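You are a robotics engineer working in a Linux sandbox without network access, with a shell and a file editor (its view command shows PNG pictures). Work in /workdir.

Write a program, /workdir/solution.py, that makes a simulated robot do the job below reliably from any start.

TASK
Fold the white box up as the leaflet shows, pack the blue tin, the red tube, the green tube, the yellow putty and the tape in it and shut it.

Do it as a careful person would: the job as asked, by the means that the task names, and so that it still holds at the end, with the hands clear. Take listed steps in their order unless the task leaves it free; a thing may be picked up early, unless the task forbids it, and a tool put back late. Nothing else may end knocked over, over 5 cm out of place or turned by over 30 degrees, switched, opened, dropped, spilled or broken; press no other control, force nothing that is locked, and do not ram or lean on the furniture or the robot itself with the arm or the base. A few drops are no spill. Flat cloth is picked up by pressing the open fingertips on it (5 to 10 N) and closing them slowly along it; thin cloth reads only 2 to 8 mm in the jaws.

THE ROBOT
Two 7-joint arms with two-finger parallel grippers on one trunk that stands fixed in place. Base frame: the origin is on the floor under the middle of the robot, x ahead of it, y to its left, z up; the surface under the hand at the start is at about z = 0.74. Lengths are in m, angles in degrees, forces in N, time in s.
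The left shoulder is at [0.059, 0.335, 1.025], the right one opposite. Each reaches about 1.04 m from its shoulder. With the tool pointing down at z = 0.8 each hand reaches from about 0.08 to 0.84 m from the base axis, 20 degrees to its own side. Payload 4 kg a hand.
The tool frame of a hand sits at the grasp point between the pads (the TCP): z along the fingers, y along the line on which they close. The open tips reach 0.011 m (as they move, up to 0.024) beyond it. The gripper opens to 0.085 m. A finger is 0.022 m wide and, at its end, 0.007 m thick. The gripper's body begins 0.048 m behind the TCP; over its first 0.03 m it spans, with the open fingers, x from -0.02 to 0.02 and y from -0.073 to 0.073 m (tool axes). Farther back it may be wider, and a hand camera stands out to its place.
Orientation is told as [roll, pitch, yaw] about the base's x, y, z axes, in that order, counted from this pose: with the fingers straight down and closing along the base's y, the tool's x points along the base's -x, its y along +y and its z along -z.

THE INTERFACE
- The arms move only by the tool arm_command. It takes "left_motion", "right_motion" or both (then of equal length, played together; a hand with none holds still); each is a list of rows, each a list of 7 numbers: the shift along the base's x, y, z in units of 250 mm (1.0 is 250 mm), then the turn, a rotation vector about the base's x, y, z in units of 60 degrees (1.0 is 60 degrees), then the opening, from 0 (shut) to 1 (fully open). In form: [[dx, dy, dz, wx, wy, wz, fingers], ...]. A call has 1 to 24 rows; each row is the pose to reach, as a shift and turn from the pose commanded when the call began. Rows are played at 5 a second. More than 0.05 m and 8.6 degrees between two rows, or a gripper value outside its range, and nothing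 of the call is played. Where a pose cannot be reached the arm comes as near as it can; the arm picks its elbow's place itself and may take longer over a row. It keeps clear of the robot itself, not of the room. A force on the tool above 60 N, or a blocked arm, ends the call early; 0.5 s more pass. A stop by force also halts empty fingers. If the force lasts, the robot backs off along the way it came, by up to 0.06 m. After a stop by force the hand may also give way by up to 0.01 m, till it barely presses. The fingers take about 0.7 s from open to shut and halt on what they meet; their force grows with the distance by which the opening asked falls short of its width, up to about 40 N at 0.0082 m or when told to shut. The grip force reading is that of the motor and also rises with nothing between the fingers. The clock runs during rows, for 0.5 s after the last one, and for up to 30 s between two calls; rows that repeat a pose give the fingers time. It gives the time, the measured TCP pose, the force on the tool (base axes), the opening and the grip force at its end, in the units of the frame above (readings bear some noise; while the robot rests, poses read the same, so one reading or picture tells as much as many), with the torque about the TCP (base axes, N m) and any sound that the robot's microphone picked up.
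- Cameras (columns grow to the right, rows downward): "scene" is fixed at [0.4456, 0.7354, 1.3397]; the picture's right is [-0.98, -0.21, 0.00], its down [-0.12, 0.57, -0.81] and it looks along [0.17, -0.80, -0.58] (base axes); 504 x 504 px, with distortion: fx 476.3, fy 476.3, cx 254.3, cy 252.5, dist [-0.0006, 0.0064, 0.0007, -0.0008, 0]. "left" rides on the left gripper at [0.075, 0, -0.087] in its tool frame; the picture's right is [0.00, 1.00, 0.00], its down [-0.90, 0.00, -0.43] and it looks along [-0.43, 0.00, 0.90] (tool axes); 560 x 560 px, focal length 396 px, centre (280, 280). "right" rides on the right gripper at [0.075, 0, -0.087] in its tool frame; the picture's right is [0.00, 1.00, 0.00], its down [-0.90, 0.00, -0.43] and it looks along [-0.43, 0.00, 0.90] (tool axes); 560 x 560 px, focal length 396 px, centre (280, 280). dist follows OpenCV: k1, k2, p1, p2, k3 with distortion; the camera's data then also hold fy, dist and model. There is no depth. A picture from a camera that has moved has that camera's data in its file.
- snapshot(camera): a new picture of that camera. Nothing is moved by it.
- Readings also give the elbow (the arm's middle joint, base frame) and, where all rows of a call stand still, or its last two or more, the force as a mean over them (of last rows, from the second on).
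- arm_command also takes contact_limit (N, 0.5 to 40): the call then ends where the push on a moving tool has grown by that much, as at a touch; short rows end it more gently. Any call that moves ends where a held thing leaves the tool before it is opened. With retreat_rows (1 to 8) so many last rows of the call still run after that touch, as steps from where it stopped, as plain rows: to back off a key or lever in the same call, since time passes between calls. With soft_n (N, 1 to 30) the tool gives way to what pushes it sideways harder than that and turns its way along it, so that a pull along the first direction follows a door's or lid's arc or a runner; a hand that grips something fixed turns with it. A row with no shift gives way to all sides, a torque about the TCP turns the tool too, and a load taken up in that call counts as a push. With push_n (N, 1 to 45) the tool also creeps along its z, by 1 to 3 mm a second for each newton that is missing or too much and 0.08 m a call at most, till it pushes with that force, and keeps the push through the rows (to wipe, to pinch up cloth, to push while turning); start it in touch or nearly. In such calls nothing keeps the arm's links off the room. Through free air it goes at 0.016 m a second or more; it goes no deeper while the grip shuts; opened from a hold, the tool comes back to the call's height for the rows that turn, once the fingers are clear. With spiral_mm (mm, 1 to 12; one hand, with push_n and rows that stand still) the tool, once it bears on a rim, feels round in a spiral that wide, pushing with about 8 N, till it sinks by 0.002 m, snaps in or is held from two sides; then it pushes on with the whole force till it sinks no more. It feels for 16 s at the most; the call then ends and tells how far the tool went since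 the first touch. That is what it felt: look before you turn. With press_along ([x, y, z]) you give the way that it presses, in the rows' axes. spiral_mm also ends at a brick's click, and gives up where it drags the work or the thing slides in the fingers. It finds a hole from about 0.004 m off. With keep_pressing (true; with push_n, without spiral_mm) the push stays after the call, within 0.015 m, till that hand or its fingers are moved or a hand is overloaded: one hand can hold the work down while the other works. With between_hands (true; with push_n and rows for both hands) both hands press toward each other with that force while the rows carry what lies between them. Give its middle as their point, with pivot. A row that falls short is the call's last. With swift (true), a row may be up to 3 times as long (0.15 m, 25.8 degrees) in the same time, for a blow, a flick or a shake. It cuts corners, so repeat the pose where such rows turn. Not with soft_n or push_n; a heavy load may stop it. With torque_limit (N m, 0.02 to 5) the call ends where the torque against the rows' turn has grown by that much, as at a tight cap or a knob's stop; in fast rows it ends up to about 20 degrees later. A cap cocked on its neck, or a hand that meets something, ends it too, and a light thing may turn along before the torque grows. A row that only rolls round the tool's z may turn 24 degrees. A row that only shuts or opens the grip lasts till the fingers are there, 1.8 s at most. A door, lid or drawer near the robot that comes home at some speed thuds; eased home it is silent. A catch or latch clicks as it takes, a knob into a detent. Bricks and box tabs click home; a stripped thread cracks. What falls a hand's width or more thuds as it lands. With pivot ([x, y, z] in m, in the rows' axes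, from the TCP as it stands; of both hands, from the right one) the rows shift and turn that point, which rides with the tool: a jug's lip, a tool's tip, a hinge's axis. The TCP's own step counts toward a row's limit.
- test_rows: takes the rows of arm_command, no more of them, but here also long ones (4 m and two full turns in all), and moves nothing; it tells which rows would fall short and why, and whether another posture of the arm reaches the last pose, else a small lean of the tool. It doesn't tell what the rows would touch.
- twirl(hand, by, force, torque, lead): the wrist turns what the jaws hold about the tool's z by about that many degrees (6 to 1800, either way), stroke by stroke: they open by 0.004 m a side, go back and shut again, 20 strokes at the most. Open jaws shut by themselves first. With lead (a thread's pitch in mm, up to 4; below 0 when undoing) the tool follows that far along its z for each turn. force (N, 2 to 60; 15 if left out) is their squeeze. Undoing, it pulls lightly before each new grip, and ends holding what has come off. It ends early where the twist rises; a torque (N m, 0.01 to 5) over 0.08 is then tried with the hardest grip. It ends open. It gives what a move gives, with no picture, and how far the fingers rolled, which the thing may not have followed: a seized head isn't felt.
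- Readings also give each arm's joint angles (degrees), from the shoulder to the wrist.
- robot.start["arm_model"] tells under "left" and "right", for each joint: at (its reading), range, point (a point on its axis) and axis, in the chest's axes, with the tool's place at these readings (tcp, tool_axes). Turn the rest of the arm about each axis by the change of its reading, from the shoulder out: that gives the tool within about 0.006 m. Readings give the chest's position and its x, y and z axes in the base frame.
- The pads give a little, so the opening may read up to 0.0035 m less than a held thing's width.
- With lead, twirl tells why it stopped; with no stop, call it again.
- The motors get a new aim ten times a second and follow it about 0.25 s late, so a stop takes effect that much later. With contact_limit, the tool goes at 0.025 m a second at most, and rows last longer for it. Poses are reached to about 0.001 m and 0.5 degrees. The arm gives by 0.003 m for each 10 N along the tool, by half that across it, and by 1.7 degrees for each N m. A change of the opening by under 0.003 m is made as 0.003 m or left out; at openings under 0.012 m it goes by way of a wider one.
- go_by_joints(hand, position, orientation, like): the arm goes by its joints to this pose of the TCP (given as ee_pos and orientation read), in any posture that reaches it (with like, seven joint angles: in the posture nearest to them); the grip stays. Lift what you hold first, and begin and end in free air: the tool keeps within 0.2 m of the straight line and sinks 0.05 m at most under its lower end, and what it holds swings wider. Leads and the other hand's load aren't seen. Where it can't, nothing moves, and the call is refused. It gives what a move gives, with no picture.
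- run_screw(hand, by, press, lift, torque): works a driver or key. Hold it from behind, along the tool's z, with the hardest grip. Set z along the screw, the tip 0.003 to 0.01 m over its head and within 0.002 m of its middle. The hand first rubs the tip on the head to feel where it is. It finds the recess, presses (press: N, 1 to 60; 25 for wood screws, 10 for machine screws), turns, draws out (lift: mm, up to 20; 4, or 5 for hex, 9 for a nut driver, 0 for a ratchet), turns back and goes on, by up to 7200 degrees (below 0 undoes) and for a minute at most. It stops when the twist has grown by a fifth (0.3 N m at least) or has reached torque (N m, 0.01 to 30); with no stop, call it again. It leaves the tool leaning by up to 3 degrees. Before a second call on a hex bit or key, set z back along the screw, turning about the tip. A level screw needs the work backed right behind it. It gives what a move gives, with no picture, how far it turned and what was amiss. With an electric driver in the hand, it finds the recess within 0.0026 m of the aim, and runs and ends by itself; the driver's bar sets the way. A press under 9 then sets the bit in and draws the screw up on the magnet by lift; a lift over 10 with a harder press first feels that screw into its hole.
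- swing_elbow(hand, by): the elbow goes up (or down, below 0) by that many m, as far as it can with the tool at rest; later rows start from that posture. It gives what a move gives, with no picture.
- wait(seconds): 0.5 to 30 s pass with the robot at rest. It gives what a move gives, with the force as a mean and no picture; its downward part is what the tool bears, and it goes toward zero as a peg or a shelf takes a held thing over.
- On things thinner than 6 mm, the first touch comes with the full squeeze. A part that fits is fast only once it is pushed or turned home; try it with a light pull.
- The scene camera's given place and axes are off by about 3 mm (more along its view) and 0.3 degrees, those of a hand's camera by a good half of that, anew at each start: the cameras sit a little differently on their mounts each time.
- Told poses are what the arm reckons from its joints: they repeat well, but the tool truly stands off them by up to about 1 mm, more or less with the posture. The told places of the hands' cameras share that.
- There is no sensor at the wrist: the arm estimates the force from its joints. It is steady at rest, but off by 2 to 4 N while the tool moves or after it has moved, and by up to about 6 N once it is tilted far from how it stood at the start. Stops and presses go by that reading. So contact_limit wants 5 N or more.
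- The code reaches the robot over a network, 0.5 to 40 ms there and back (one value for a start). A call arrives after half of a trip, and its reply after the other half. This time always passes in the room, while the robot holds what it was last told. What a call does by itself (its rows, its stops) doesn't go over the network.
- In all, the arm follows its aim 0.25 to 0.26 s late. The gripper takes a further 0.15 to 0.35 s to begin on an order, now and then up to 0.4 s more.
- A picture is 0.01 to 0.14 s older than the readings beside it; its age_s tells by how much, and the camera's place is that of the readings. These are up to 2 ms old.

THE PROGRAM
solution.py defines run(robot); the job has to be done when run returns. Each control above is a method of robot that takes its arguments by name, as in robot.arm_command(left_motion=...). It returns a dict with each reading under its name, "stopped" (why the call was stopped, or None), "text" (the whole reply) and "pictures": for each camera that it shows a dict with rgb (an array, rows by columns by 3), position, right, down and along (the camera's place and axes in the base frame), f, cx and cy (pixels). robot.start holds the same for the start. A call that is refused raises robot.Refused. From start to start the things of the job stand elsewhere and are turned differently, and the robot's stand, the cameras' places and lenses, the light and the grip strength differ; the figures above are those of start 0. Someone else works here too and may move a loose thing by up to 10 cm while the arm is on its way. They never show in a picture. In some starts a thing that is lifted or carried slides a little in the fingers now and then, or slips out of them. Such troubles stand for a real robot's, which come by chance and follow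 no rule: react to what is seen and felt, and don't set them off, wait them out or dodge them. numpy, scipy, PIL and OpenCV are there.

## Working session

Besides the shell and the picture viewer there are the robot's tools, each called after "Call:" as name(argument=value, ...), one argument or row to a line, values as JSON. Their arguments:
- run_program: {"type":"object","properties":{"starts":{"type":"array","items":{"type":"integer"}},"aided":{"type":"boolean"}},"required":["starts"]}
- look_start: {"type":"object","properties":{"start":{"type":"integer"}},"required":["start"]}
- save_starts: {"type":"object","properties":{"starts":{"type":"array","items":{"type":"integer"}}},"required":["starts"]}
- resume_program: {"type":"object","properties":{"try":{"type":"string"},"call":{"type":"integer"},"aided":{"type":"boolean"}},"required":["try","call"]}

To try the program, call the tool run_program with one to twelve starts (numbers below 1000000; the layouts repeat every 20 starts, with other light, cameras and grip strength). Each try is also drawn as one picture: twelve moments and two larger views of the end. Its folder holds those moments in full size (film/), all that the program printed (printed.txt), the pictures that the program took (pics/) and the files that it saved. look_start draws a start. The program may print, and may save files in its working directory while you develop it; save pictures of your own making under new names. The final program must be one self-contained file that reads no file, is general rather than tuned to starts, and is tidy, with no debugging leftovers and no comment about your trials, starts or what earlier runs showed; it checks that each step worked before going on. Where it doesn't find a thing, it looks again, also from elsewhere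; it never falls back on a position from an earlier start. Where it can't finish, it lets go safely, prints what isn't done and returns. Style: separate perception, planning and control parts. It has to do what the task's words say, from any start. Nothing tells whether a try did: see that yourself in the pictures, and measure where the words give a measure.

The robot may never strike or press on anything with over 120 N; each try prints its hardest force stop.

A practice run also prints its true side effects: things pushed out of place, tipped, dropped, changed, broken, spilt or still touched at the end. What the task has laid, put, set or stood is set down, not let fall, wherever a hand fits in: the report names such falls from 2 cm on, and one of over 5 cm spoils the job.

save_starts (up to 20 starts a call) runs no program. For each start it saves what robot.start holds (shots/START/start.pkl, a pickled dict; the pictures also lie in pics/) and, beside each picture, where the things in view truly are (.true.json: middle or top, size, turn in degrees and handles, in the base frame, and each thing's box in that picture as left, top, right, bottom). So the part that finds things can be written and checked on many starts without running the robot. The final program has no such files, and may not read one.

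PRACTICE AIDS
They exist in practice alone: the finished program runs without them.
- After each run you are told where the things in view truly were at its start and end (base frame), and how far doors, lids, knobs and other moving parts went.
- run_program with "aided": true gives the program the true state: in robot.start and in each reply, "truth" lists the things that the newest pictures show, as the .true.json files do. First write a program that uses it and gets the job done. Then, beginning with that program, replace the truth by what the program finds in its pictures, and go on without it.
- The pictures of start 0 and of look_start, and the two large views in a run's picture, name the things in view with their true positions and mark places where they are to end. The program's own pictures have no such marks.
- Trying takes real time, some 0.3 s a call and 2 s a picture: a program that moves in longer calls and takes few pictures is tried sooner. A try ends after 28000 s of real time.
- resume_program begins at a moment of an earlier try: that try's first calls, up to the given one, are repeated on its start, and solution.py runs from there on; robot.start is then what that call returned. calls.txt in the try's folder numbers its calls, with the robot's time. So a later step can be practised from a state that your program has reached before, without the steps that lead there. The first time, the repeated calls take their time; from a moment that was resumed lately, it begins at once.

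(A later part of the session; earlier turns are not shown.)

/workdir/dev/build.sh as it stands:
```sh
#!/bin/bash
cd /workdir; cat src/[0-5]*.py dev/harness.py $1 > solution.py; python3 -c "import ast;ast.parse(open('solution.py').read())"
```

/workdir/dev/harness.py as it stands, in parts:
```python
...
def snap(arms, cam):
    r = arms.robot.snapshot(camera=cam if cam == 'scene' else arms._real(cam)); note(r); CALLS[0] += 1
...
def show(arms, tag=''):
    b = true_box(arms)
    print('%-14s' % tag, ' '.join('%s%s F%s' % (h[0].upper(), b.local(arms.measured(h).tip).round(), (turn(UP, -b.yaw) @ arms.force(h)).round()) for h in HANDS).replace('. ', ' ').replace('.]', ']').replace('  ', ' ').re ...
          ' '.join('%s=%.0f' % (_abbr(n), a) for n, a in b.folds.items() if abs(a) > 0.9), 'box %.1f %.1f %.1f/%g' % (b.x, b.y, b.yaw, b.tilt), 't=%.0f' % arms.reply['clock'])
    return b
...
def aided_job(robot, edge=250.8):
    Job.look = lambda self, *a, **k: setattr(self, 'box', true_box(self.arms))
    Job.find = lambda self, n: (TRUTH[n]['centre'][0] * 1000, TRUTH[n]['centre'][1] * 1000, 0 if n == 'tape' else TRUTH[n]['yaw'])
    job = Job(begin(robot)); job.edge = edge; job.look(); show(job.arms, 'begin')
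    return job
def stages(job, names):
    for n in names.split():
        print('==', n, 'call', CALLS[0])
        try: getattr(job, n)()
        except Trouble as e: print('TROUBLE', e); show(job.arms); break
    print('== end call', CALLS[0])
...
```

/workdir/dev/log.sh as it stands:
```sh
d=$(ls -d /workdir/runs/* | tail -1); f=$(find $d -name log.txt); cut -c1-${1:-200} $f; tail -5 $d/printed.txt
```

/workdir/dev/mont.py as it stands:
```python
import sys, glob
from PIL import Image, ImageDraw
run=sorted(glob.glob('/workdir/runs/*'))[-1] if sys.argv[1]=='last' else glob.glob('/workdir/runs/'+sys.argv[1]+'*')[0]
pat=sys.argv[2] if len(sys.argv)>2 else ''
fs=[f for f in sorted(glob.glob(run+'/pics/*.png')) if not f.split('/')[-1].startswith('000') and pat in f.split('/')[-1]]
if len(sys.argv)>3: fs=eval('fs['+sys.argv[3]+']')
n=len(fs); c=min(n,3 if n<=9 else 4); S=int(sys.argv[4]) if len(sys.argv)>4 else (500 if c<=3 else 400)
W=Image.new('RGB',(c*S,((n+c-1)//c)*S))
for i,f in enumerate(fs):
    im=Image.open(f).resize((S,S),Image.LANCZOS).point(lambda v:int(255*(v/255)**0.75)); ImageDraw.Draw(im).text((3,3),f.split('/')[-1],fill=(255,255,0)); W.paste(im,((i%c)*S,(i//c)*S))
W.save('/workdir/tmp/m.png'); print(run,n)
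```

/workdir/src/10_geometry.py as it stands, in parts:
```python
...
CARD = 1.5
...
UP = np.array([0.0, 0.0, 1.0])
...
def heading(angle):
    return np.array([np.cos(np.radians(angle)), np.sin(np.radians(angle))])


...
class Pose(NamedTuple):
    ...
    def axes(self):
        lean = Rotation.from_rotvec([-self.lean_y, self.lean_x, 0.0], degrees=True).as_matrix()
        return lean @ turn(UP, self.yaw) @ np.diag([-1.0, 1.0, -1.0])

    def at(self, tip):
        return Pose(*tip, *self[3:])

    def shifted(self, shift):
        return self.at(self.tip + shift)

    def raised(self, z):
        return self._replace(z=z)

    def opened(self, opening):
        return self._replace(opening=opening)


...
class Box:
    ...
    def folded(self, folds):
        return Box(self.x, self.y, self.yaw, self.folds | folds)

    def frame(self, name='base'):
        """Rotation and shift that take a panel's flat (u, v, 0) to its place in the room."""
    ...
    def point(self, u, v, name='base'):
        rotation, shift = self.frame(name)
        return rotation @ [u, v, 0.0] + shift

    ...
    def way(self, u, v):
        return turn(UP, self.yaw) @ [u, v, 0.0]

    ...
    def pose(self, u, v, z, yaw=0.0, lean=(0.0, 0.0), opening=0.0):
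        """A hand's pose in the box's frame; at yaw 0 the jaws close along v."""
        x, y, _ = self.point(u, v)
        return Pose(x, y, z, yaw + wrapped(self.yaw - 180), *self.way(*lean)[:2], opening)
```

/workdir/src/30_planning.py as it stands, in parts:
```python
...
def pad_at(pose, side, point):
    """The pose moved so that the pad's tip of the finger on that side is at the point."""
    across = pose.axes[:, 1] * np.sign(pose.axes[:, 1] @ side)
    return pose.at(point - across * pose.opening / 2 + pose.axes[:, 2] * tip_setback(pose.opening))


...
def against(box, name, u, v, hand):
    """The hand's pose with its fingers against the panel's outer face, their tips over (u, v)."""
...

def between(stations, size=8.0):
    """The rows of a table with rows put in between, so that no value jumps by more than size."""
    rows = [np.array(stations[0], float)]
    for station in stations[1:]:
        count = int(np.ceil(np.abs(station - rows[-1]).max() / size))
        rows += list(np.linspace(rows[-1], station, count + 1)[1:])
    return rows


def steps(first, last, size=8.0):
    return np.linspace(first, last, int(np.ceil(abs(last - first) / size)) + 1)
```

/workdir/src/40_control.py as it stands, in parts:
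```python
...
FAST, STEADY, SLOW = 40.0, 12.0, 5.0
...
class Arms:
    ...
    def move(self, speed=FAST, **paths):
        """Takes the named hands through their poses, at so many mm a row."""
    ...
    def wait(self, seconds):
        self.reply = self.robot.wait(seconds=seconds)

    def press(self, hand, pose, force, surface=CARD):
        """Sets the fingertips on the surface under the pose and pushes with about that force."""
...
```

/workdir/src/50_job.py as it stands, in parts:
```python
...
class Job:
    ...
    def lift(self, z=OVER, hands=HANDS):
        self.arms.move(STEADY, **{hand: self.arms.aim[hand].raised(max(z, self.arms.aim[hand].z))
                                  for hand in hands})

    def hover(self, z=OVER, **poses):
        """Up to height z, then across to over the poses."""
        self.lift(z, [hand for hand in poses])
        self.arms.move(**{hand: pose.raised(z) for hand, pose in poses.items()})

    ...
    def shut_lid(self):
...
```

```bash
cd /workdir && cat src/50_job.py
```

```text
# ======================================================================================
# The job
# ======================================================================================

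OVER = 75.0
HOLD_FORCE = 24.0
SLOTS = {'blue tin': (28, -19, CARD), 'red tube': (24, 36, CARD), 'green tube': (24, -19, CARD + 18),
         'yellow putty': (-47, 34, CARD), 'tape': (-44, -21, CARD)}
WIDTHS = {'blue tin': 50, 'red tube': 28, 'green tube': 28, 'yellow putty': 32, 'tape': 46}
AWAY = {'left': 180.0, 'right': -180.0}


class Job:
    """The steps.  They are written for a lid that lies to the robot's right."""

    def __init__(self, arms):
        self.arms = arms
        self.box = None
        self.edge = None

    # ---- small moves

    def lift(self, z=OVER, hands=HANDS):
        self.arms.move(STEADY, **{hand: self.arms.aim[hand].raised(max(z, self.arms.aim[hand].z))
                                  for hand in hands})

    def hover(self, z=OVER, **poses):
        """Up to height z, then across to over the poses."""
        self.lift(z, [hand for hand in poses])
        self.arms.move(**{hand: pose.raised(z) for hand, pose in poses.items()})

    def lean_over_edge(self, hand, pose, z):
        """Leans a hand toward the robot in stages, with the elbow kept up and so away from the trunk."""
        for share in (0.3, 0.7, 1.0):
            self.hover(z, **{hand: pose._replace(lean_x=pose.lean_x * share)})
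            self.arms.raise_elbow(hand)

    def crease(self, hand, name, place, depth, posture, top, dwell=0.0, first=0.0, floor=1.5, back=70.0):
        """Pushes a panel round its crease to the top angle, holds it there and lets it come back."""
        box, arms = self.box, self.arms
        posture = box.pose(0, 0, 0, *posture)
        path = fold_path(box, name, place, posture, depth, first, top, floor)
        start = outside(box, name, path[0])
        if floor < 0:
            self.lean_over_edge(hand, start, OVER)
        else:
            self.hover(**{hand: start})
        arms.move(STEADY, **{hand: [start, start] + path + [path[-1]] * 2})
        show(arms, name)
        if dwell:
            arms.wait(dwell)
        arms.move(STEADY, **{hand: fold_path(box, name, place, posture, depth, top, back, floor)})
        self.lift(hands=[hand])
        self.box = box.folded({name: (0.62 if dwell else 0.55) * min(top, 142) - 5})
        show(arms, '  rest')

    def tip_up(self, holder, hold, lifter, grip, name, angle):
        """Holds a flap down and lifts the rest of the blank by its overhanging edge."""
        box, arms = self.box, self.arms
        posture = box.pose(0, 0, 0, AWAY[lifter], (20, 0))
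        path = tip_path(box, name, grip, posture, steps(-2, angle, 3))
        start = path[0].shifted(box.way(14, 0))
        self.hover(45, **{holder: hold})
        self.lean_over_edge(lifter, start, 45)
        arms.press(holder, hold, HOLD_FORCE)
        arms.move(STEADY, **{lifter: [start, start] + path + [path[-1]] * 2})
        show(arms, 'tip ' + name); snap(arms, 'scene')
        arms.wait(8)
        middle = len(path) // 2
        arms.move(STEADY, **{lifter: path[:middle:-1]})
        eased = np.linspace(arms.aim[holder].z, CARD + 4, middle + 1)
        arms.move(STEADY, **{lifter: path[middle::-1], holder: [arms.aim[holder].raised(z) for z in eased]})
        show(arms, '  down')
        arms.move(STEADY, **{lifter: start, holder: arms.aim[holder].shifted(UP * 15)})
        self.lift(40)
        self.look()
        show(arms, '  rest')

    # ---- steps

    def slide_to_edge(self):
        goal = Box(self.edge + 92, 15, 180)
        spots = {'left': (-20, -30, (-5, -5)), 'right': (-20, 200, (-5, 5))}
        for _ in range(4):
            box = self.box
            if np.hypot(box.x - goal.x, box.y - goal.y) < 5 and abs(wrapped(box.yaw - goal.yaw)) < 1.5:
                return
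            poses = {hand: box.pose(u, v, 0, AWAY[hand], lean) for hand, (u, v, lean) in spots.items()}
            self.hover(40, **poses)
            for hand in HANDS:
                self.arms.press(hand, poses[hand], 8)
            aim = Box(box.x + 1.2 * (goal.x - box.x), box.y + 1.2 * (goal.y - box.y),
                      box.yaw + 1.2 * wrapped(goal.yaw - box.yaw))
            self.arms.move(STEADY, **{hand: aim.pose(u, v, self.arms.aim[hand].z, AWAY[hand], lean)
                                      for hand, (u, v, lean) in spots.items()})
            self.lift(40)
            self.box = Box(goal.x, goal.y, goal.yaw, box.folds)
            self.look()

    def loosen_far(self):
        hold = self.box.pose(-98, 126, 0, -180, (2, 0), FULL_OPENING)
        self.tip_up('right', hold, 'left', 45, 'far side', 58)

    def loosen_flap(self):
        self.tip_up('right', self.box.pose(0, 277, 0, -180, (-10, 0)), 'left', 45, 'flap', 55)

    def loosen_wing(self):
        self.hold('right', -10, 225, (-25, 12))
        self.crease('left', 'near wing', (77.1, 198), 9, (180, (20, 0)), 62, 5, first=-8, floor=-40, back=10)
        self.hover(left=self.box.pose(130, 45, 0, 180, (15, 0)), right=self.arms.aim['right'])
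        self.look()

    def loosen_inner(self):
        self.hover(left=self.box.pose(40, -100, 0, 180), right=self.box.pose(0, 200, 0, -180))
        self.tip_up('left', self.box.pose(0, -141, 0, 180, (-10, 0)), 'right', 30, 'inner wall', 58)

    def hold(self, hand, u, v, lean, force=HOLD_FORCE):
        pose = self.box.pose(u, v, 0, AWAY[hand], lean)
        self.hover(**{hand: pose})
        self.arms.press(hand, pose, force)

    def fold_sides(self):
        self.hold('left', -12, -50, (-22, -12))
        self.crease('right', 'near side', (81.2, 10), 10, (-180, (20, 0)), 147, 30, first=-8, floor=-40)
        self.hover(left=self.box.pose(5, -40, 0, 180, (0, -22)), right=self.box.pose(40, 120, 0, -180, (0, 15)))
        self.hold('left', 5, -40, (0, -22))
        self.crease('right', 'far side', (-81.2, 40), 10, (-180, (-6, 18)), 147, 30)

    def fold_ears(self):
        for side, sign in (('far', -1), ('near', 1)):
            self.sweep_ear('right', side + ' back ear', sign, 5)
        self.hover(left=self.box.pose(0, -120, 0, 180, (-10, -8)), right=self.box.pose(0, 30, 0, -180, (-5, 33)))
        self.hold('right', 0, 30, (-5, 33))
        for side, sign in (('far', -1), ('near', 1)):
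            self.sweep_ear('left', side + ' front ear', sign, -3)

    def sweep_ear(self, hand, name, sign, lean):
        self.crease(hand, name, (sign * 96, np.sign(lean) * 72.7), 16, (AWAY[hand], (-2, lean)), 145, 8, first=-12)

    def fold_front(self):
        box, arms = self.box, self.arms
        scoop = box.pose(0, 0, 0, 180, (0, -33), 44)
        path = fold_path(box, 'front wall', (0, -75.7), scoop, 14, 0, 40, end='inner wall', scoop=True)
        start = path[0].shifted(box.way(0, -12))
        self.hover(left=start)
        arms.move(STEADY, left=[start, start] + path)
        show(arms, 'front 0')
        stations = [(30, 40, -33, 40), (60, 45, -33, 30), (80, 50, -30, 24), (80, 70, -25, 20), (82, 95, -20, 0), (84, 120, -10, 0), (84, 140, 0, 0), (84, 155, 5, 0)]
        for k in range(len(stations) - 1):
            arms.move(STEADY, left=roll_path(box, stations[k:k + 2], 11))
            show(arms, 'roll %d %d' % stations[k + 1][:2])
        snap(arms, 'scene')
        arms.wait(5)
        arms.move(STEADY, left=roll_path(box, [stations[-1], (80, 120, -10, 0), (70, 100, -15, 0), (55, 80, -20, 0)], 11))
        self.lift(115, ['left'])
        show(arms, 'rest')

    def tuck_front(self):
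        box, arms = self.box, self.arms
        stations = [(50, 85, -25), (75, 90, -15), (88, 100, -5), (90, 130, 0), (90, 160, 0), (90, 178, 0)]
        start = tuck_path(box, stations[:1], 15)[0]
        self.hover(115, left=start)
        for k in range(len(stations) - 1):
            path = tuck_path(box, stations[k:k + 2], 15)
            arms.move(STEADY, left=path + path[-1:])
            show(arms, 'tuck %d %d w%.0f/%.1f' % (*stations[k + 1][:2], path[-1].opening, arms.width('left')))

    def seat_tabs(self):
        box, arms = self.box, self.arms
        pinch = arms.aim['left'].opened(0)
        loose = pinch.opened(12.5).shifted(box.way(0, 1.5) + UP * 2)
        top = box.pose(52, -71, 0, -180, (20, 0))
        self.hover(right=box.pose(52, 0, 0, -180, (15, 20)))
        self.hover(right=top)
        arms.move(SLOW, left=[loose] * 4)
        arms.heard = ''
        arms.move(3.0, right=[top.raised(46)] * 2)
        show(arms, 'press')
        arms.move(SLOW, left=[pinch] * 4)
        arms.move(SLOW, left=[loose] * 4)
        show(arms, 'clicks %d' % arms.heard.count('click'))
        self.lift(hands=['right'])
        self.box = box.folded({'front wall': 90, 'wall top': 90, 'inner wall': 90})

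    def shift_tray(self):
        arms = self.arms
        goal = Box(self.edge + 120, 155, 180, self.box.folds)
        self.hover(right=self.box.pose(20, 200, 0, -180))
        grip = self.box.pose(-42, -72.8, 24, 180, (-22, 0), 14)
        arms.move(SLOW, left=[grip] + [grip.opened(0)] * 3)
        arms.move(STEADY, left=goal.pose(-42, -72.8, 24, 180, (-22, 0), 0))
        arms.jaws('left', 25)
        self.lift()
        self.box = goal
        show(arms, 'shifted')

    def scoop(self, hand, name, end, depth, top, back, dwell=0.0):
        """Pushes a low edge up and round with the pad of the leaning hand's outer finger."""
        box, arms = self.box, self.arms
        outward = PANELS[name].outward
        posture = box.pose(0, 0, 0, AWAY[hand], (0, 33 * outward[1]), 44)
        path = fold_path(box, name, PANELS[name].hinge, posture, depth, 0, top, end=end, scoop=True)
        start = path[0].shifted(box.way(*outward) * 12)
        self.hover(**{hand: start})
        arms.move(STEADY, **{hand: [start, start] + path + path[-1:]})
        show(arms, name); snap(arms, 'scene')
        if dwell:
            arms.wait(dwell)
        return path[:int(len(path) * back / top):-1]

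    def fold_back(self):
        arms = self.arms
        self.hover(left=self.box.pose(0, 10, 0, 180, (0, -22)), right=self.box.pose(0, 320, 0, -180, (0, 33)))
        self.hold('left', 0, 10, (0, -22))
        way_back = self.scoop('right', 'back wall', 'flap', 18, 103, 35)
        arms.move(STEADY, right=way_back[::3] + [way_back[-1].shifted(self.box.way(0, 40))])
        self.lift(hands=['left'])
        self.box = self.box.folded({'back wall': 48})
        show(arms, 'rest')

    def fold_lid_flaps(self):
        box, arms = self.box, self.arms
        hold = box.pose(0, 138, 0, 180, (-3, -24))
        path = [hold.at(box.folded({'back wall': back}).point(0, 140, 'lid') + UP * 6) for back in steps(75, 0)]
        self.hover(left=path[0])
        arms.move(STEADY, left=path)
        arms.press('left', hold, HOLD_FORCE)
        show(arms, 'pressed'); snap(arms, 'scene')
        self.box = box.folded({'back wall': 0, 'lid': 0})
        self.crease('right', 'near wing', (77.1, 210), 9, (-180, (4, 9)), 148, 15)
        self.crease('right', 'far wing', (-77.1, 225), 9, (-180, (-4, 18)), 143, 15)
        arms.move(STEADY, right=self.scoop('right', 'flap', 'flap', 10, 105, 35))
        self.hover(right=box.pose(0, 340, 0, -180, (0, 20)))
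        arms.move(STEADY, left=path[::-1])
        self.box = box
        show(arms, 'rest')

    def pack(self):
        arms, box = self.arms, self.box
        for name, (u, v, z) in SLOTS.items():
            x, y, yaw = self.find(name)
            width = WIDTHS[name]
            hand = 'left' if y > 0 else 'right'
            other = HANDS[1 - HANDS.index(hand)]
            self.hover(150, **{other: Pose(self.edge + 130, {'left': 400, 'right': -250}[other], 0, AWAY[other])})
            grip = Pose(x, y, 4, AWAY[hand] + wrapped(yaw, 180), opening=width + 26)
            self.hover(150, **{hand: grip})
            arms.move(**{hand: [grip.raised(70)] * 2}); snap(arms, hand)
            arms.move(STEADY, **{hand: [grip] + [grip.opened(width - 12)] * 3})
            print(name, 'width', arms.width(hand), arms._reading(hand, 'grasp_force'))
            arms.carrying = True
            place = box.pose(u, v, z + 4, AWAY[hand], opening=width - 12)
            self.lift(50, [hand]); snap(arms, hand)
            arms.move(**{hand: [arms.aim[hand].raised(150), place.raised(150), place.raised(70)]})
            arms.move(STEADY, **{hand: [place.shifted(UP * 6), place, place]})
            arms.carrying = False
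            show(arms, name)
            arms.jaws(hand, width + 5)
            self.lift(hands=[hand]); snap(arms, hand)

    def shut_lid(self):
        box, arms = self.box, self.arms

        def on_lid(back, lid, reach, lean):
            hand = box.pose(0, 0, 0, -180, (0, lean))
            return against(box.folded({'back wall': back, 'lid': lid}), 'lid', 0, 124.3 + reach, hand)

        def on_flap(lid, flap, reach):
            hand = box.pose(0, 0, 0, 270, (0, -22))
            return against(box.folded({'back wall': 88, 'lid': lid, 'flap': flap}), 'flap', 0, 266.6 + reach, hand)

        stop = against(box, 'front wall', 0, -105, box.pose(0, 0, 0, 270, (0, -35)))
        start = on_lid(12, 0, 122, 38)
        self.hover(150, left=stop.shifted(box.way(0, -20)), right=start.shifted(box.way(0, 60)))
        arms.move(left=stop.shifted(box.way(0, -20)), right=start.shifted(box.way(0, 60)))
        arms.move(STEADY, left=stop, right=start)
        show(arms, 'stop')
        stations = [(12, 0, 122, 38), (50, 0, 120, 35), (90, 0, 105, 32), (90, 15, 90, 30), (90, 32, 70, 28), (90, 45, 60, 28), (90, 58, 60, 28)]
        for k in range(len(stations) - 1):
            arms.move(STEADY, right=[on_lid(*row) for row in between(stations[k:k + 2], 5)])
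            show(arms, 'lid %d %d' % stations[k + 1][:2])
        snap(arms, 'scene')
        start = on_flap(70, 40, 30).shifted(box.way(0, -15))
        away = stop.shifted(box.way(0, -45))
        arms.move(STEADY, left=[away, away.raised(start.z)])
        arms.move(STEADY, right=[on_lid(88, lid, 60, 28) for lid in steps(60, 72, 4)])
        show(arms, 'ready'); snap(arms, 'left')
        arms.move(SLOW, left=[start] + [on_flap(70, flap, 30) for flap in steps(45, 108)])
        show(arms, 'flap'); snap(arms, 'left')
        for lid, reach in ((74, 28), (78, 26), (80, 22)):
            arms.move(SLOW, left=[on_flap(lid, 106, reach)] * 2, right=[on_lid(88, lid + 2, 60, 28)] * 2)
            show(arms, 'in %d' % lid)
        snap(arms, 'left')
        arms.move(SLOW, left=arms.aim['left'].shifted(box.way(0, -35) + UP * 5))
        show(arms, 'flap free')
        for lid in (86, 92, 96, 100):
            arms.move(SLOW, right=[on_lid(88, lid, 60, 28)] * 2)
            show(arms, 'shut %d' % lid)
        self.lift(120)
        show(arms, 'rest')
        arms.wait(20)
        show(arms, 'rest'); snap(arms, 'left')
```

```bash
cd /workdir && ls runs/032_start9 runs/032_start9/pics runs/032_start9/film | head -80; tail -45 runs/032_start9/calls.txt | cut -c1-150; cat runs/032_start9/log.txt | tail -30 | cut -c1-260
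```

```text
runs/032_start9:
calls.txt
film
film.png
jlog.pkl
log.txt
pics
printed.txt
solution.py

runs/032_start9/film:
00_441s.png
01_467s.png
02_497s.png
03_525s.png
04_555s.png
05_564s.png
06_627s.png
07_660s.png
08_698s.png
09_703s.png
10_745s.png
11_745s.png

runs/032_start9/pics:
282_scene.json
282_scene.png
302_scene.json
302_scene.png
312_left.json
312_left.png
315_left.json
315_left.png
321_left.json
321_left.png
327_left.json
327_left.png
330_left.json
330_left.png
335_left.json
335_left.png
341_right.json
341_right.png
345_right.json
345_right.png
350_right.json
350_right.png
356_right.json
356_right.png
359_right.json
359_right.png
364_right.json
364_right.png
371_right.json
371_right.png
374_right.json
374_right.png
379_right.json
379_right.png
391_scene.json
391_scene.png
394_left.json
394_left.png
396_left.json
396_left.png
400_left.json
400_left.png
409_left.json
409_left.png
410_scene.json
410_scene.png
312 659.0 s arm_command
313 659.0 s snapshot
314 659.7 s arm_command
315 660.5 s arm_command
316 662.4 s arm_command
317 665.2 s arm_command
318 666.5 s arm_command
319 666.5 s snapshot
320 669.9 s arm_command
321 671.2 s arm_command
322 671.2 s snapshot
323 675.5 s arm_command
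324 677.5 s arm_command
325 679.0 s arm_command
326 680.8 s arm_command
327 680.8 s snapshot
328 682.7 s arm_command
329 686.1 s arm_command
330 688.2 s arm_command
331 689.7 s arm_command
332 693.7 s arm_command
333 697.8 s arm_command
334 699.2 s arm_command
335 700.7 s arm_command
336 702.1 s arm_command
337 703.5 s arm_command
338 703.5 s snapshot
339 706.1 s arm_command
340 707.4 s arm_command
341 707.5 s snapshot
342 711.9 s arm_command
343 711.9 s snapshot
344 713.0 s arm_command
345 714.2 s arm_command
346 715.8 s arm_command
347 715.9 s snapshot
348 718.0 s arm_command
349 719.0 s arm_command
350 720.1 s arm_command
351 721.1 s arm_command
352 722.0 s arm_command
353 724.0 s arm_command
354 744.5 s wait
355 744.5 s snapshot
356 744.5 s snapshot
red tube width 24.299999999999997 35.9
red tube       L[24 36 8] F[-0 -0 7] R[ -7 406 149] F[ 1 0 -1] FRONT=89 TOP=88 INNER=91 BACK=24 LID=7 FLAP=52 NS=89 NBE=84 NW=88 FS=89 FFE=90 FBE=82 FW=85 box 372.2 155.8 180.2/0 t=612
green tube width 24.299999999999997 37.8
green tube     L[ -9 -244 150] F[-1 0 -1] R[ 25 -19 24] F[-0 1 2] FRONT=89 TOP=88 INNER=91 BACK=24 LID=7 FLAP=52 NS=89 NBE=84 NW=88 FS=89 FFE=90 FBE=82 FW=85 box 372.2 155.8 180.2/0 t=635
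yellow putty width 32.099999999999994 37.9
yellow putty   L[ -9 -244 150] F[-2 0 -2] R[-46 34 7] F[-0 -1 4] FRONT=89 TOP=88 INNER=91 BACK=24 LID=7 FLAP=52 NS=89 NBE=84 NW=88 FS=89 FFE=90 FBE=82 FW=85 box 372.2 155.8 180.2/0 t=655
tape width 44.8 36.3
tape           L[ -9 -244 150] F[-2 1 0] R[-43 -21 5] F[-0 1 3] FRONT=89 TOP=88 INNER=91 BACK=24 LID=7 FLAP=52 NS=89 NBE=84 NW=88 FS=89 FFE=90 FBE=82 FW=85 box 372.2 155.8 180.2/0 t=678
== look call 96
== shut_lid call 96
stop           L[ 0 -86 30] F[ 1 -0 0] R[ 1 249 5] F[1 0 0] FRONT=89 TOP=88 INNER=91 BACK=24 LID=7 FLAP=52 NS=89 NBE=84 NW=88 FS=89 FFE=90 FBE=82 FW=85 box 372.3 156.3 180.2/0 t=690
lid 50 0       L[ -0 -86 30] F[1 0 0] R[ 0 196 121] F[ 2 2 -2] FRONT=89 TOP=88 INNER=91 BACK=24 LID=13 FLAP=52 NS=89 NBE=84 NW=88 FS=89 FFE=90 FBE=82 FW=85 box 372.3 156.8 180.2/0 t=694
lid 90 0       L[ 0 -85 30] F[1 0 0] R[ -0 83 155] F[ 1 1 -1] FRONT=89 TOP=88 INNER=91 BACK=24 LID=19 FLAP=52 NS=89 NBE=84 NW=88 FS=89 FFE=90 FBE=82 FW=85 box 372.2 156.9 180.1/0 t=698
lid 90 15      L[ 0 -85 30] F[2 0 1] R[ -0 58 137] F[2 1 0] FRONT=89 TOP=88 INNER=91 BACK=24 LID=21 FLAP=52 NS=89 NBE=84 NW=88 FS=89 FFE=90 FBE=82 FW=85 box 372.2 156.9 180.1/0 t=699
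lid 90 32      L[ -0 -86 30] F[1 0 1] R[ -0 42 110] F[1 1 1] FRONT=89 TOP=88 INNER=91 BACK=90 LID=31 FLAP=52 NS=89 NBE=84 NW=88 FS=89 FFE=90 FBE=82 FW=85 box 372.3 156.3 180.3/0 t=701
lid 90 45      L[ -0 -86 30] F[1 0 1] R[-0 35 93] F[1 0 2] FRONT=89 TOP=88 INNER=91 BACK=90 LID=44 FLAP=52 NS=89 NBE=84 NW=88 FS=89 FFE=90 FBE=82 FW=85 box 372.1 156.6 180.2/0 t=702
lid 90 58      L[ -0 -86 30] F[ 1 -1 1] R[-0 26 83] F[2 1 2] FRONT=89 TOP=88 INNER=91 BACK=90 LID=56 FLAP=52 NS=89 NBE=84 NW=88 FS=89 FFE=90 FBE=82 FW=87 box 372.3 156.7 180.3/0 t=704
ready          L[ 1 -130 93] F[ 1 0 -0] R[-0 22 71] F[1 1 1] FRONT=89 TOP=88 INNER=91 BACK=90 LID=68 FLAP=52 NS=89 NBE=90 NW=88 FS=89 FFE=90 FBE=90 FW=87 box 372.3 157.0 180.3/0 t=707
flap           L[ -0 -79 73] F[-0 -1 1] R[-0 10 71] F[ 2 0 -1] FRONT=89 TOP=88 INNER=91 BACK=86 LID=78 FLAP=62 NS=89 NBE=90 NW=88 FS=89 FFE=90 FBE=90 FW=87 box 372.0 144.3 180.2/0 t=712
in 74          L[ 0 -82 66] F[ 1 -0 0] R[ 0 8 68] F[3 0 1] FRONT=89 TOP=88 INNER=91 BACK=87 LID=81 FLAP=60 NS=89 NBE=90 NW=88 FS=89 FFE=90 FBE=90 FW=87 box 372.0 144.1 180.2/0 t=713
in 78          L[ 0 -83 57] F[ 0 -1 1] R[-0 7 64] F[2 1 1] FRONT=89 TOP=88 INNER=91 BACK=87 LID=84 FLAP=60 NS=89 NBE=90 NW=88 FS=89 FFE=90 FBE=90 FW=88 box 372.0 144.2 180.2/0 t=714
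in 80          L[ 0 -84 56] F[-1 0 1] R[-1 7 61] F[ 2 -0 2] FRONT=89 TOP=88 INNER=91 BACK=87 LID=85 FLAP=53 NS=89 NBE=90 NW=88 FS=89 FFE=90 FBE=90 FW=88 box 372.0 144.2 180.2/0 t=716
flap free      L[ -0 -119 61] F[ 1 1 -1] R[-1 7 61] F[2 0 1] FRONT=89 TOP=88 INNER=91 BACK=87 LID=85 FLAP=53 NS=89 NBE=90 NW=88 FS=89 FFE=90 FBE=90 FW=88 box 372.0 144.2 180.2/0 t=718
shut 86        L[ 0 -119 61] F[ 0 2 -1] R[-1 6 58] F[ 1 -1 2] FRONT=89 TOP=88 INNER=91 BACK=88 LID=87 FLAP=46 NS=89 NBE=90 NW=88 FS=89 FFE=90 FBE=89 FW=88 box 372.0 143.9 180.0/0 t=719
shut 92        L[ 0 -119 61] F[ 1 2 -1] R[-1 4 55] F[ 2 -0 6] FRONT=89 TOP=88 INNER=91 BACK=89 LID=88 FLAP=30 NS=89 NBE=90 NW=88 FS=89 FFE=90 FBE=90 FW=88 box 372.0 144.0 180.0/0 t=720
shut 96        L[ 0 -119 61] F[ 1 1 -1] R[-1 4 54] F[ 2 -1 10] FRONT=89 TOP=88 INNER=91 BACK=89 LID=89 FLAP=20 NS=89 NBE=90 NW=88 FS=89 FFE=90 FBE=90 FW=88 box 372.0 143.9 180.0/0 t=721
shut 100       L[ 0 -119 61] F[ 1 2 -1] R[-0 4 52] F[ 2 1 15] FRONT=89 TOP=88 INNER=91 BACK=89 LID=90 FLAP=4 NS=89 NBE=90 NW=88 FS=89 FFE=90 FBE=90 FW=88 box 372.0 144.0 180.0/0 t=722
rest           L[ 0 -119 120] F[ 0 2 -1] R[ 0 6 120] F[ 2 -0 -2] FRONT=89 TOP=88 INNER=91 BACK=81 LID=57 FLAP=24 NS=89 NBE=90 NW=88 FS=89 FFE=90 FBE=90 FW=86 box 372.0 144.0 180.0/0 t=724
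rest           L[ 0 -119 120] F[-0 2 -1] R[ -0 6 119] F[ 2 -0 -2] FRONT=89 TOP=88 INNER=91 BACK=81 LID=57 FLAP=24 NS=89 NBE=90 NW=88 FS=89 FFE=90 FBE=90 FW=86 box 372.0 144.0 180.0/0 t=744
== end call 123
```

View /workdir/runs/032_start9/pics/394_left.png

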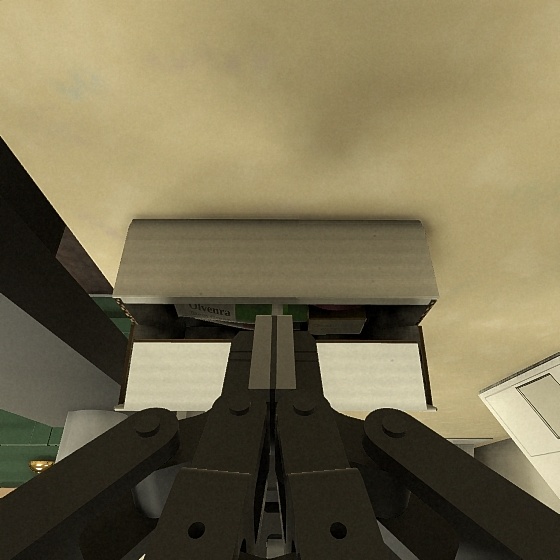

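View /workdir/runs/032_start9/film.png

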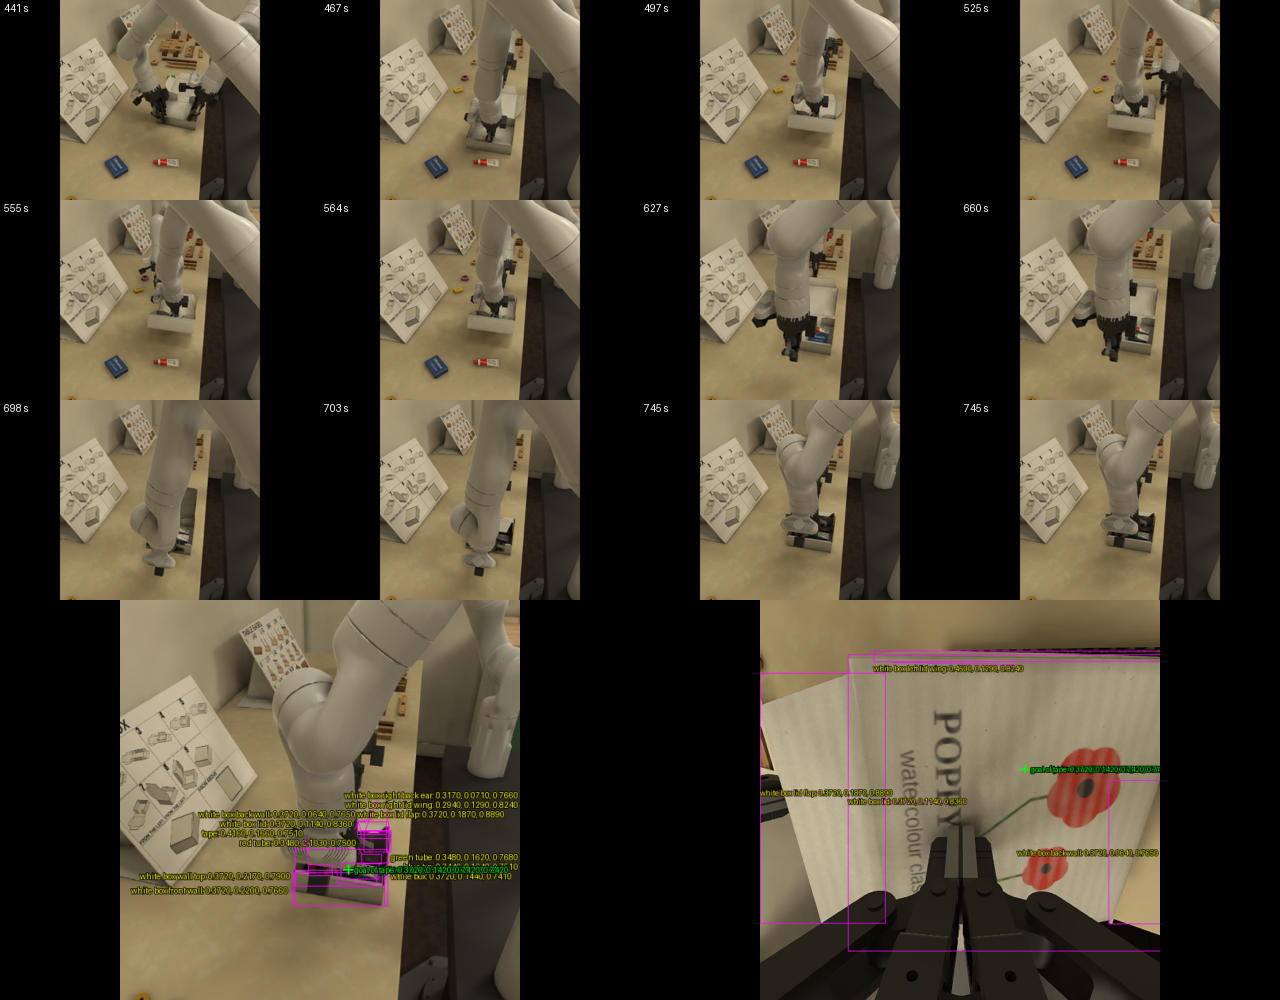

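```bash
cd /workdir && python3 - <<'EOF'
import re
p='src/30_planning.py'; s=open(p).read()
s=s.replace('''def between(stations''','''def astride_hinge(box, lid, opening=62.0):
    """The open hand with one pad behind the back wall and the other fingertip on the lid."""
    slope = heading(90 - lid)
    drop = 13.0
    reach = np.sqrt(opening ** 2 - (drop * slope[0]) ** 2) - drop * slope[1]
    lean = np.degrees(np.arctan2(drop + reach * slope[1], reach * slope[0]))
    behind = box.folded({'back wall': 90}).point(0, 124.3 - drop + CARD / 2, 'back wall') + box.way(0, CARD / 2)
    return pad_at(box.pose(0, 0, 0, -180, (0, lean), opening), box.way(0, 1), behind)


def on_flap(box, lid, flap, reach):
    """The shut fingers with their leading edge on the flap's outer face."""
    box = box.folded({'back wall': 90, 'lid': lid, 'flap': flap})
    hand = box.pose(0, 0, 0, 270, (0, -22))
    leading = hand.axes[:, 0] * np.sign(hand.axes[:, 0] @ box.way(0, 1)) * 11.0
    return hand.at(box.point(0, 266.6 + reach, 'flap') - box.frame('flap')[0] @ UP * CARD / 2 - leading)


def between(stations''')
open(p,'w').write(s)
p='src/50_job.py'; s=open(p).read()
i=s.index('    def shut_lid')
s=s[:i]+'''    def shut_lid(self):
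        box, arms = self.box, self.arms

        def on_lid(back, lid, reach, lean):
            hand = box.pose(0, 0, 0, -180, (0, lean))
            return against(box.folded({'back wall': back, 'lid': lid}), 'lid', 0, 124.3 + reach, hand)

        stop = against(box, 'front wall', 0, -105, box.pose(0, 0, 0, 270, (0, -35)))
        start = on_lid(12, 0, 122, 38)
        self.hover(150, left=stop.shifted(box.way(0, -20)), right=start.shifted(box.way(0, 60)))
        arms.move(left=stop.shifted(box.way(0, -20)), right=start.shifted(box.way(0, 60)))
        arms.move(STEADY, left=stop, right=start)
        stations = [(12, 0, 122, 38), (50, 0, 120, 35), (90, 0, 105, 32), (90, 15, 90, 30), (90, 32, 70, 28), (90, 45, 58, 28), (90, 60, 55, 26)]
        arms.move(STEADY, right=[on_lid(*row) for row in between(stations, 5)])
        show(arms, 'lid 60')
        held = arms.aim['right']
        arms.move(STEADY, right=[pad_at(held.opened(w), box.way(0, -1), held.tip) for w in steps(0, 68, 5)] + [astride_hinge(box, 61)] * 2)
        show(arms, 'astride'); snap(arms, 'right')
        start = on_flap(box, 64, 36, 22)
        away = stop.shifted(box.way(0, -45))
        arms.move(STEADY, left=[away, away.raised(start.z + 10), start.shifted(UP * 10), start])
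        arms.move(STEADY, right=[astride_hinge(box, 65)] * 2)
        show(arms, 'ready'); snap(arms, 'left')
        for a, b in ((40, 70), (70, 90), (90, 108)):
            arms.move(SLOW, left=[on_flap(box, 65, flap, 22) for flap in steps(a, b)])
            show(arms, 'flap %d' % b)
        snap(arms, 'left')
        for lid, flap in ((70, 107), (74, 105), (78, 102)):
            arms.move(SLOW, left=[on_flap(box, lid, flap, 22)] * 2, right=[astride_hinge(box, lid)] * 2)
            show(arms, 'in %d' % lid)
        snap(arms, 'left')
        arms.move(SLOW, left=arms.aim['left'].shifted(box.way(0, -20) + UP * 10))
        show(arms, 'flap free')
        for lid in (84, 88, 92):
            arms.move(SLOW, right=[astride_hinge(box, lid)] * 2)
            show(arms, 'shut %d' % lid)
        arms.press('left', box.pose(0, -58, 0, 270, (0, -22)), 12, 50)
        show(arms, 'pressed')
        arms.move(STEADY, right=arms.aim['right'].shifted(box.way(0, 6) + UP * 4))
        self.lift(120)
        show(arms, 'rest')
        arms.wait(20)
        show(arms, 'rest'); snap(arms, 'left')
'''
open(p,'w').write(s)
EOF
cat > dev/e2.py <<'EOF'
def run(robot):
    job = aided_job(robot)
    stages(job, 'shut_lid')
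    snap(job.arms, 'scene')
EOF
dev/build.sh dev/e2.py; sed -n 320,330p runs/032_start9/calls.txt
```

```text
320 669.9 s arm_command
321 671.2 s arm_command
322 671.2 s snapshot
323 675.5 s arm_command
324 677.5 s arm_command
325 679.0 s arm_command
326 680.8 s arm_command
327 680.8 s snapshot
328 682.7 s arm_command
329 686.1 s arm_command
330 688.2 s arm_command
```

Call:
resume_program(
  try="032_start9",
  call=325,
  aided=true,
)

```text
start 9: the program ran to its end; ended at 748 s after 31 calls; force stops 0; side effects: none; picture: runs/033_start9/film.png
truly, at the start (base frame, m): white box middle [0.435, 0.039, 0.741], turned -179.0 degrees; blue tin middle [0.528, 0.34, 0.749], turned 142.0 degrees; white box inside top [0.435, 0.037, 0.742], turned -179.0 degrees; red tube middle [0.368, 0.287, 0.748], turned 13.0 degrees; green tube middle [0.438, -0.324, 0.748], turned 13.0 degrees; yellow putty middle [0.602, -0.139, 0.748], turned 39.0 degrees; tape middle [0.603, -0.275, 0.749], turned 103.0 degrees; white box left lid wing middle [0.535, -0.158, 0.741], turned to 0.0 degrees (shut 90.0, open 0.0); white box lid middle [0.439, -0.157, 0.741], turned to 0.0 degrees (shut 90.0, open 0.0); white box lid flap middle [0.441, -0.248, 0.741], turned to 0.0 degrees (shut 90.0, open 0.0); white box left back ear middle [0.542, -0.059, 0.741], turned to 0.0 degrees (shut 90.0, open 0.0); white box inner wall middle [0.432, 0.192, 0.741], turned to -0.0 degrees (shut 90.0, open 0.0); white box back wall middle [0.437, -0.061, 0.741], turned to -0.0 degrees (shut 90.0, open 0.0); white box left front ear middle [0.539, 0.142, 0.741], turned to -0.0 degrees (shut 90.0, open 0.0); white box wall top middle [0.433, 0.166, 0.741], turned to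 -0.0 degrees (shut 90.0, open 0.0); white box front wall middle [0.433, 0.139, 0.741], turned to -0.0 degrees (shut 90.0, open 0.0)
truly, at the end (base frame, m): white box middle [0.372, 0.157, 0.741], turned -180.0 degrees; white box inside top [0.372, 0.156, 0.742], turned -180.0 degrees; white box wall top middle [0.372, 0.23, 0.79], turned to 88.4 degrees (shut 90.0, open 0.0); white box lid middle [0.372, 0.152, 0.787], turned to 94.1 degrees (shut 90.0, open 0.0); white box inner wall middle [0.372, 0.227, 0.766], turned to 91.8 degrees (shut 90.0, open 0.0); white box front wall middle [0.372, 0.233, 0.766], turned to 89.5 degrees (shut 90.0, open 0.0); white box lid flap middle [0.372, 0.224, 0.763], turned to 84.6 degrees (shut 90.0, open 0.0); white box back wall middle [0.373, 0.081, 0.766], turned to 88.5 degrees (shut 90.0, open 0.0); white box left front ear middle [0.424, 0.23, 0.766], turned to 89.6 degrees (shut 90.0, open 0.0); white box left back ear middle [0.427, 0.084, 0.766], turned to 89.5 degrees (shut 90.0, open 0.0); white box right lid wing middle [0.294, 0.154, 0.768], turned to 87.9 degrees (shut 90.0, open 0.0); white box left lid wing middle [0.45, 0.154, 0.768], turned to 87.9 degrees (shut 90.0, open 0.0); white box right side middle [0.291, 0.157, 0.766], turned to 89.5 degrees (shut 90.0, open 0.0); white box left side middle [0.454, 0.157, 0.766], turned to 89.5 degrees (shut 90.0, open 0.0); frame thumb nut middle [0.556, 0.48, 0.746], turned -90.0 degrees; frame thumb nut middle [0.61, 0.48, 0.746], turned -90.0 degrees
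truly, parts that move: white box left lid wing turns from 90 (shut) to 0 (open) degrees: 0 at the start, 0 to 143.1 on the way, 87.9 at the end; white box lid turns from 90 (shut) to 0 (open) degrees: 0 at the start, 0 to 94.1 on the way, 94.1 at the end; white box lid flap turns from 90 (shut) to 0 (open) degrees: 0 at the start, 0 to 104.6 on the way, 84.6 at the end; white box left back ear turns from 90 (shut) to 0 (open) degrees: 0 at the start, 0 to 90 on the way, 89.5 at the end; white box inner wall turns from 90 (shut) to 0 (open) degrees: -0 at the start, -0 to 91.8 on the way, 91.8 at the end; white box back wall turns from 90 (shut) to 0 (open) degrees: -0 at the start, -0 to 90.5 on the way, 88.5 at the end; white box left front ear turns from 90 (shut) to 0 (open) degrees: -0 at the start, -0 to 89.6 on the way, 89.6 at the end; white box wall top turns from 90 (shut) to 0 (open) degrees: -0 at the start, -0 to 88.5 on the way, 88.4 at the end
```

```bash
cd /workdir && dev/log.sh 300 | sed 's/NS=.*box/box/'; python3 dev/mont.py last "" ":" 420
```

```text
begin          L[ -8 -245 150] F[-0 0 0] R[-43 -21 5] F[ 0 -0 0] FRONT=89 TOP=88 INNER=91 BACK=23 box 372.3 155.7 180.1/0 t=679
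== shut_lid call 0
lid 60         L[ -0 -86 30] F[ 2 -1 0] R[ 0 29 78] F[0 1 1] FRONT=89 TOP=88 INNER=91 BACK=90 LID=59 FLAP=52 box 372.4 155.8 180.2/0 t=699
astride        L[ 0 -86 30] F[ 1 -1 0] R[ 0 49 53] F[ 1 -1 2] FRONT=89 TOP=88 INNER=92 BACK=90 LID=60 FLAP=52 box 372.5 155.8 180.2/0 t=704
ready          L[ -0 -84 104] F[-1 0 0] R[ 1 49 51] F[ 2 2 -1] FRONT=89 TOP=88 INNER=92 BACK=90 LID=63 FLAP=53 box 372.4 156.1 180.2/0 t=709
flap 70        L[ -0 -79 91] F[1 0 1] R[ 1 49 51] F[ 2 1 -2] FRONT=89 TOP=88 INNER=92 BACK=89 LID=66 FLAP=71 box 372.4 156.1 180.2/0 t=710
flap 90        L[ -0 -73 86] F[ 0 -3 2] R[ 1 49 51] F[ 2 2 -2] FRONT=89 TOP=88 INNER=92 BACK=88 LID=67 FLAP=90 box 372.4 156.0 180.2/0 t=712
flap 108       L[ -0 -67 84] F[ 1 -4 1] R[ 1 49 51] F[ 2 3 -3] FRONT=89 TOP=88 INNER=92 BACK=88 LID=67 FLAP=103 box 372.4 156.1 180.2/0 t=713
in 70          L[ -0 -70 72] F[ 0 -2 2] R[ 0 48 49] F[ 1 4 -1] FRONT=89 TOP=88 INNER=92 BACK=88 LID=72 FLAP=105 box 372.4 156.1 180.2/0 t=714
in 74          L[ -0 -72 62] F[-1 -2 3] R[ 1 48 46] F[ 1 2 -0] FRONT=89 TOP=88 INNER=92 BACK=88 LID=76 FLAP=102 box 372.4 156.1 180.2/0 t=715
in 78          L[ -0 -74 53] F[ 0 -3 2] R[ 1 47 44] F[2 2 0] FRONT=89 TOP=88 INNER=92 BACK=89 LID=79 FLAP=101 box 372.3 156.1 180.1/0 t=717
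flap free      L[ -0 -93 62] F[ 1 2 -0] R[ 1 47 44] F[1 1 1] FRONT=89 TOP=88 INNER=92 BACK=88 LID=79 FLAP=95 box 372.4 156.6 180.2/0 t=718
shut 84        L[ -0 -93 62] F[ 2 2 -0] R[ 0 46 42] F[ 1 1 -0] FRONT=89 TOP=88 INNER=92 BACK=89 LID=85 FLAP=94 box 372.4 156.6 180.2/0 t=720
shut 88        L[ -0 -93 62] F[ 2 2 -0] R[ 1 45 40] F[1 1 2] FRONT=89 TOP=88 INNER=92 BACK=89 LID=88 FLAP=91 box 372.4 156.6 180.2/0 t=721
shut 92        L[ -0 -93 62] F[ 2 2 -0] R[ 1 46 39] F[ 0 -0 2] FRONT=89 TOP=88 INNER=92 BACK=89 LID=92 FLAP=88 box 372.4 156.8 180.2/0 t=722
pressed        L[ -1 -57 48] F[1 1 6] R[ 0 47 38] F[-0 -0 0] FRONT=90 TOP=88 INNER=92 BACK=88 LID=94 FLAP=84 box 372.4 156.8 180.2/0 t=725
rest           L[ -1 -56 120] F[ 1 1 -1] R[ 1 52 120] F[ 1 -0 -1] FRONT=90 TOP=88 INNER=92 BACK=88 LID=94 FLAP=85 box 372.4 156.8 180.2/0 t=728
rest           L[ -0 -56 120] F[ 0 1 -1] R[ 1 52 120] F[ 1 -1 -1] FRONT=90 TOP=88 INNER=92 BACK=88 LID=94 FLAP=85 box 372.4 156.8 180.2/0 t=748
== end call 29
/workdir/runs/033_start9 6
```

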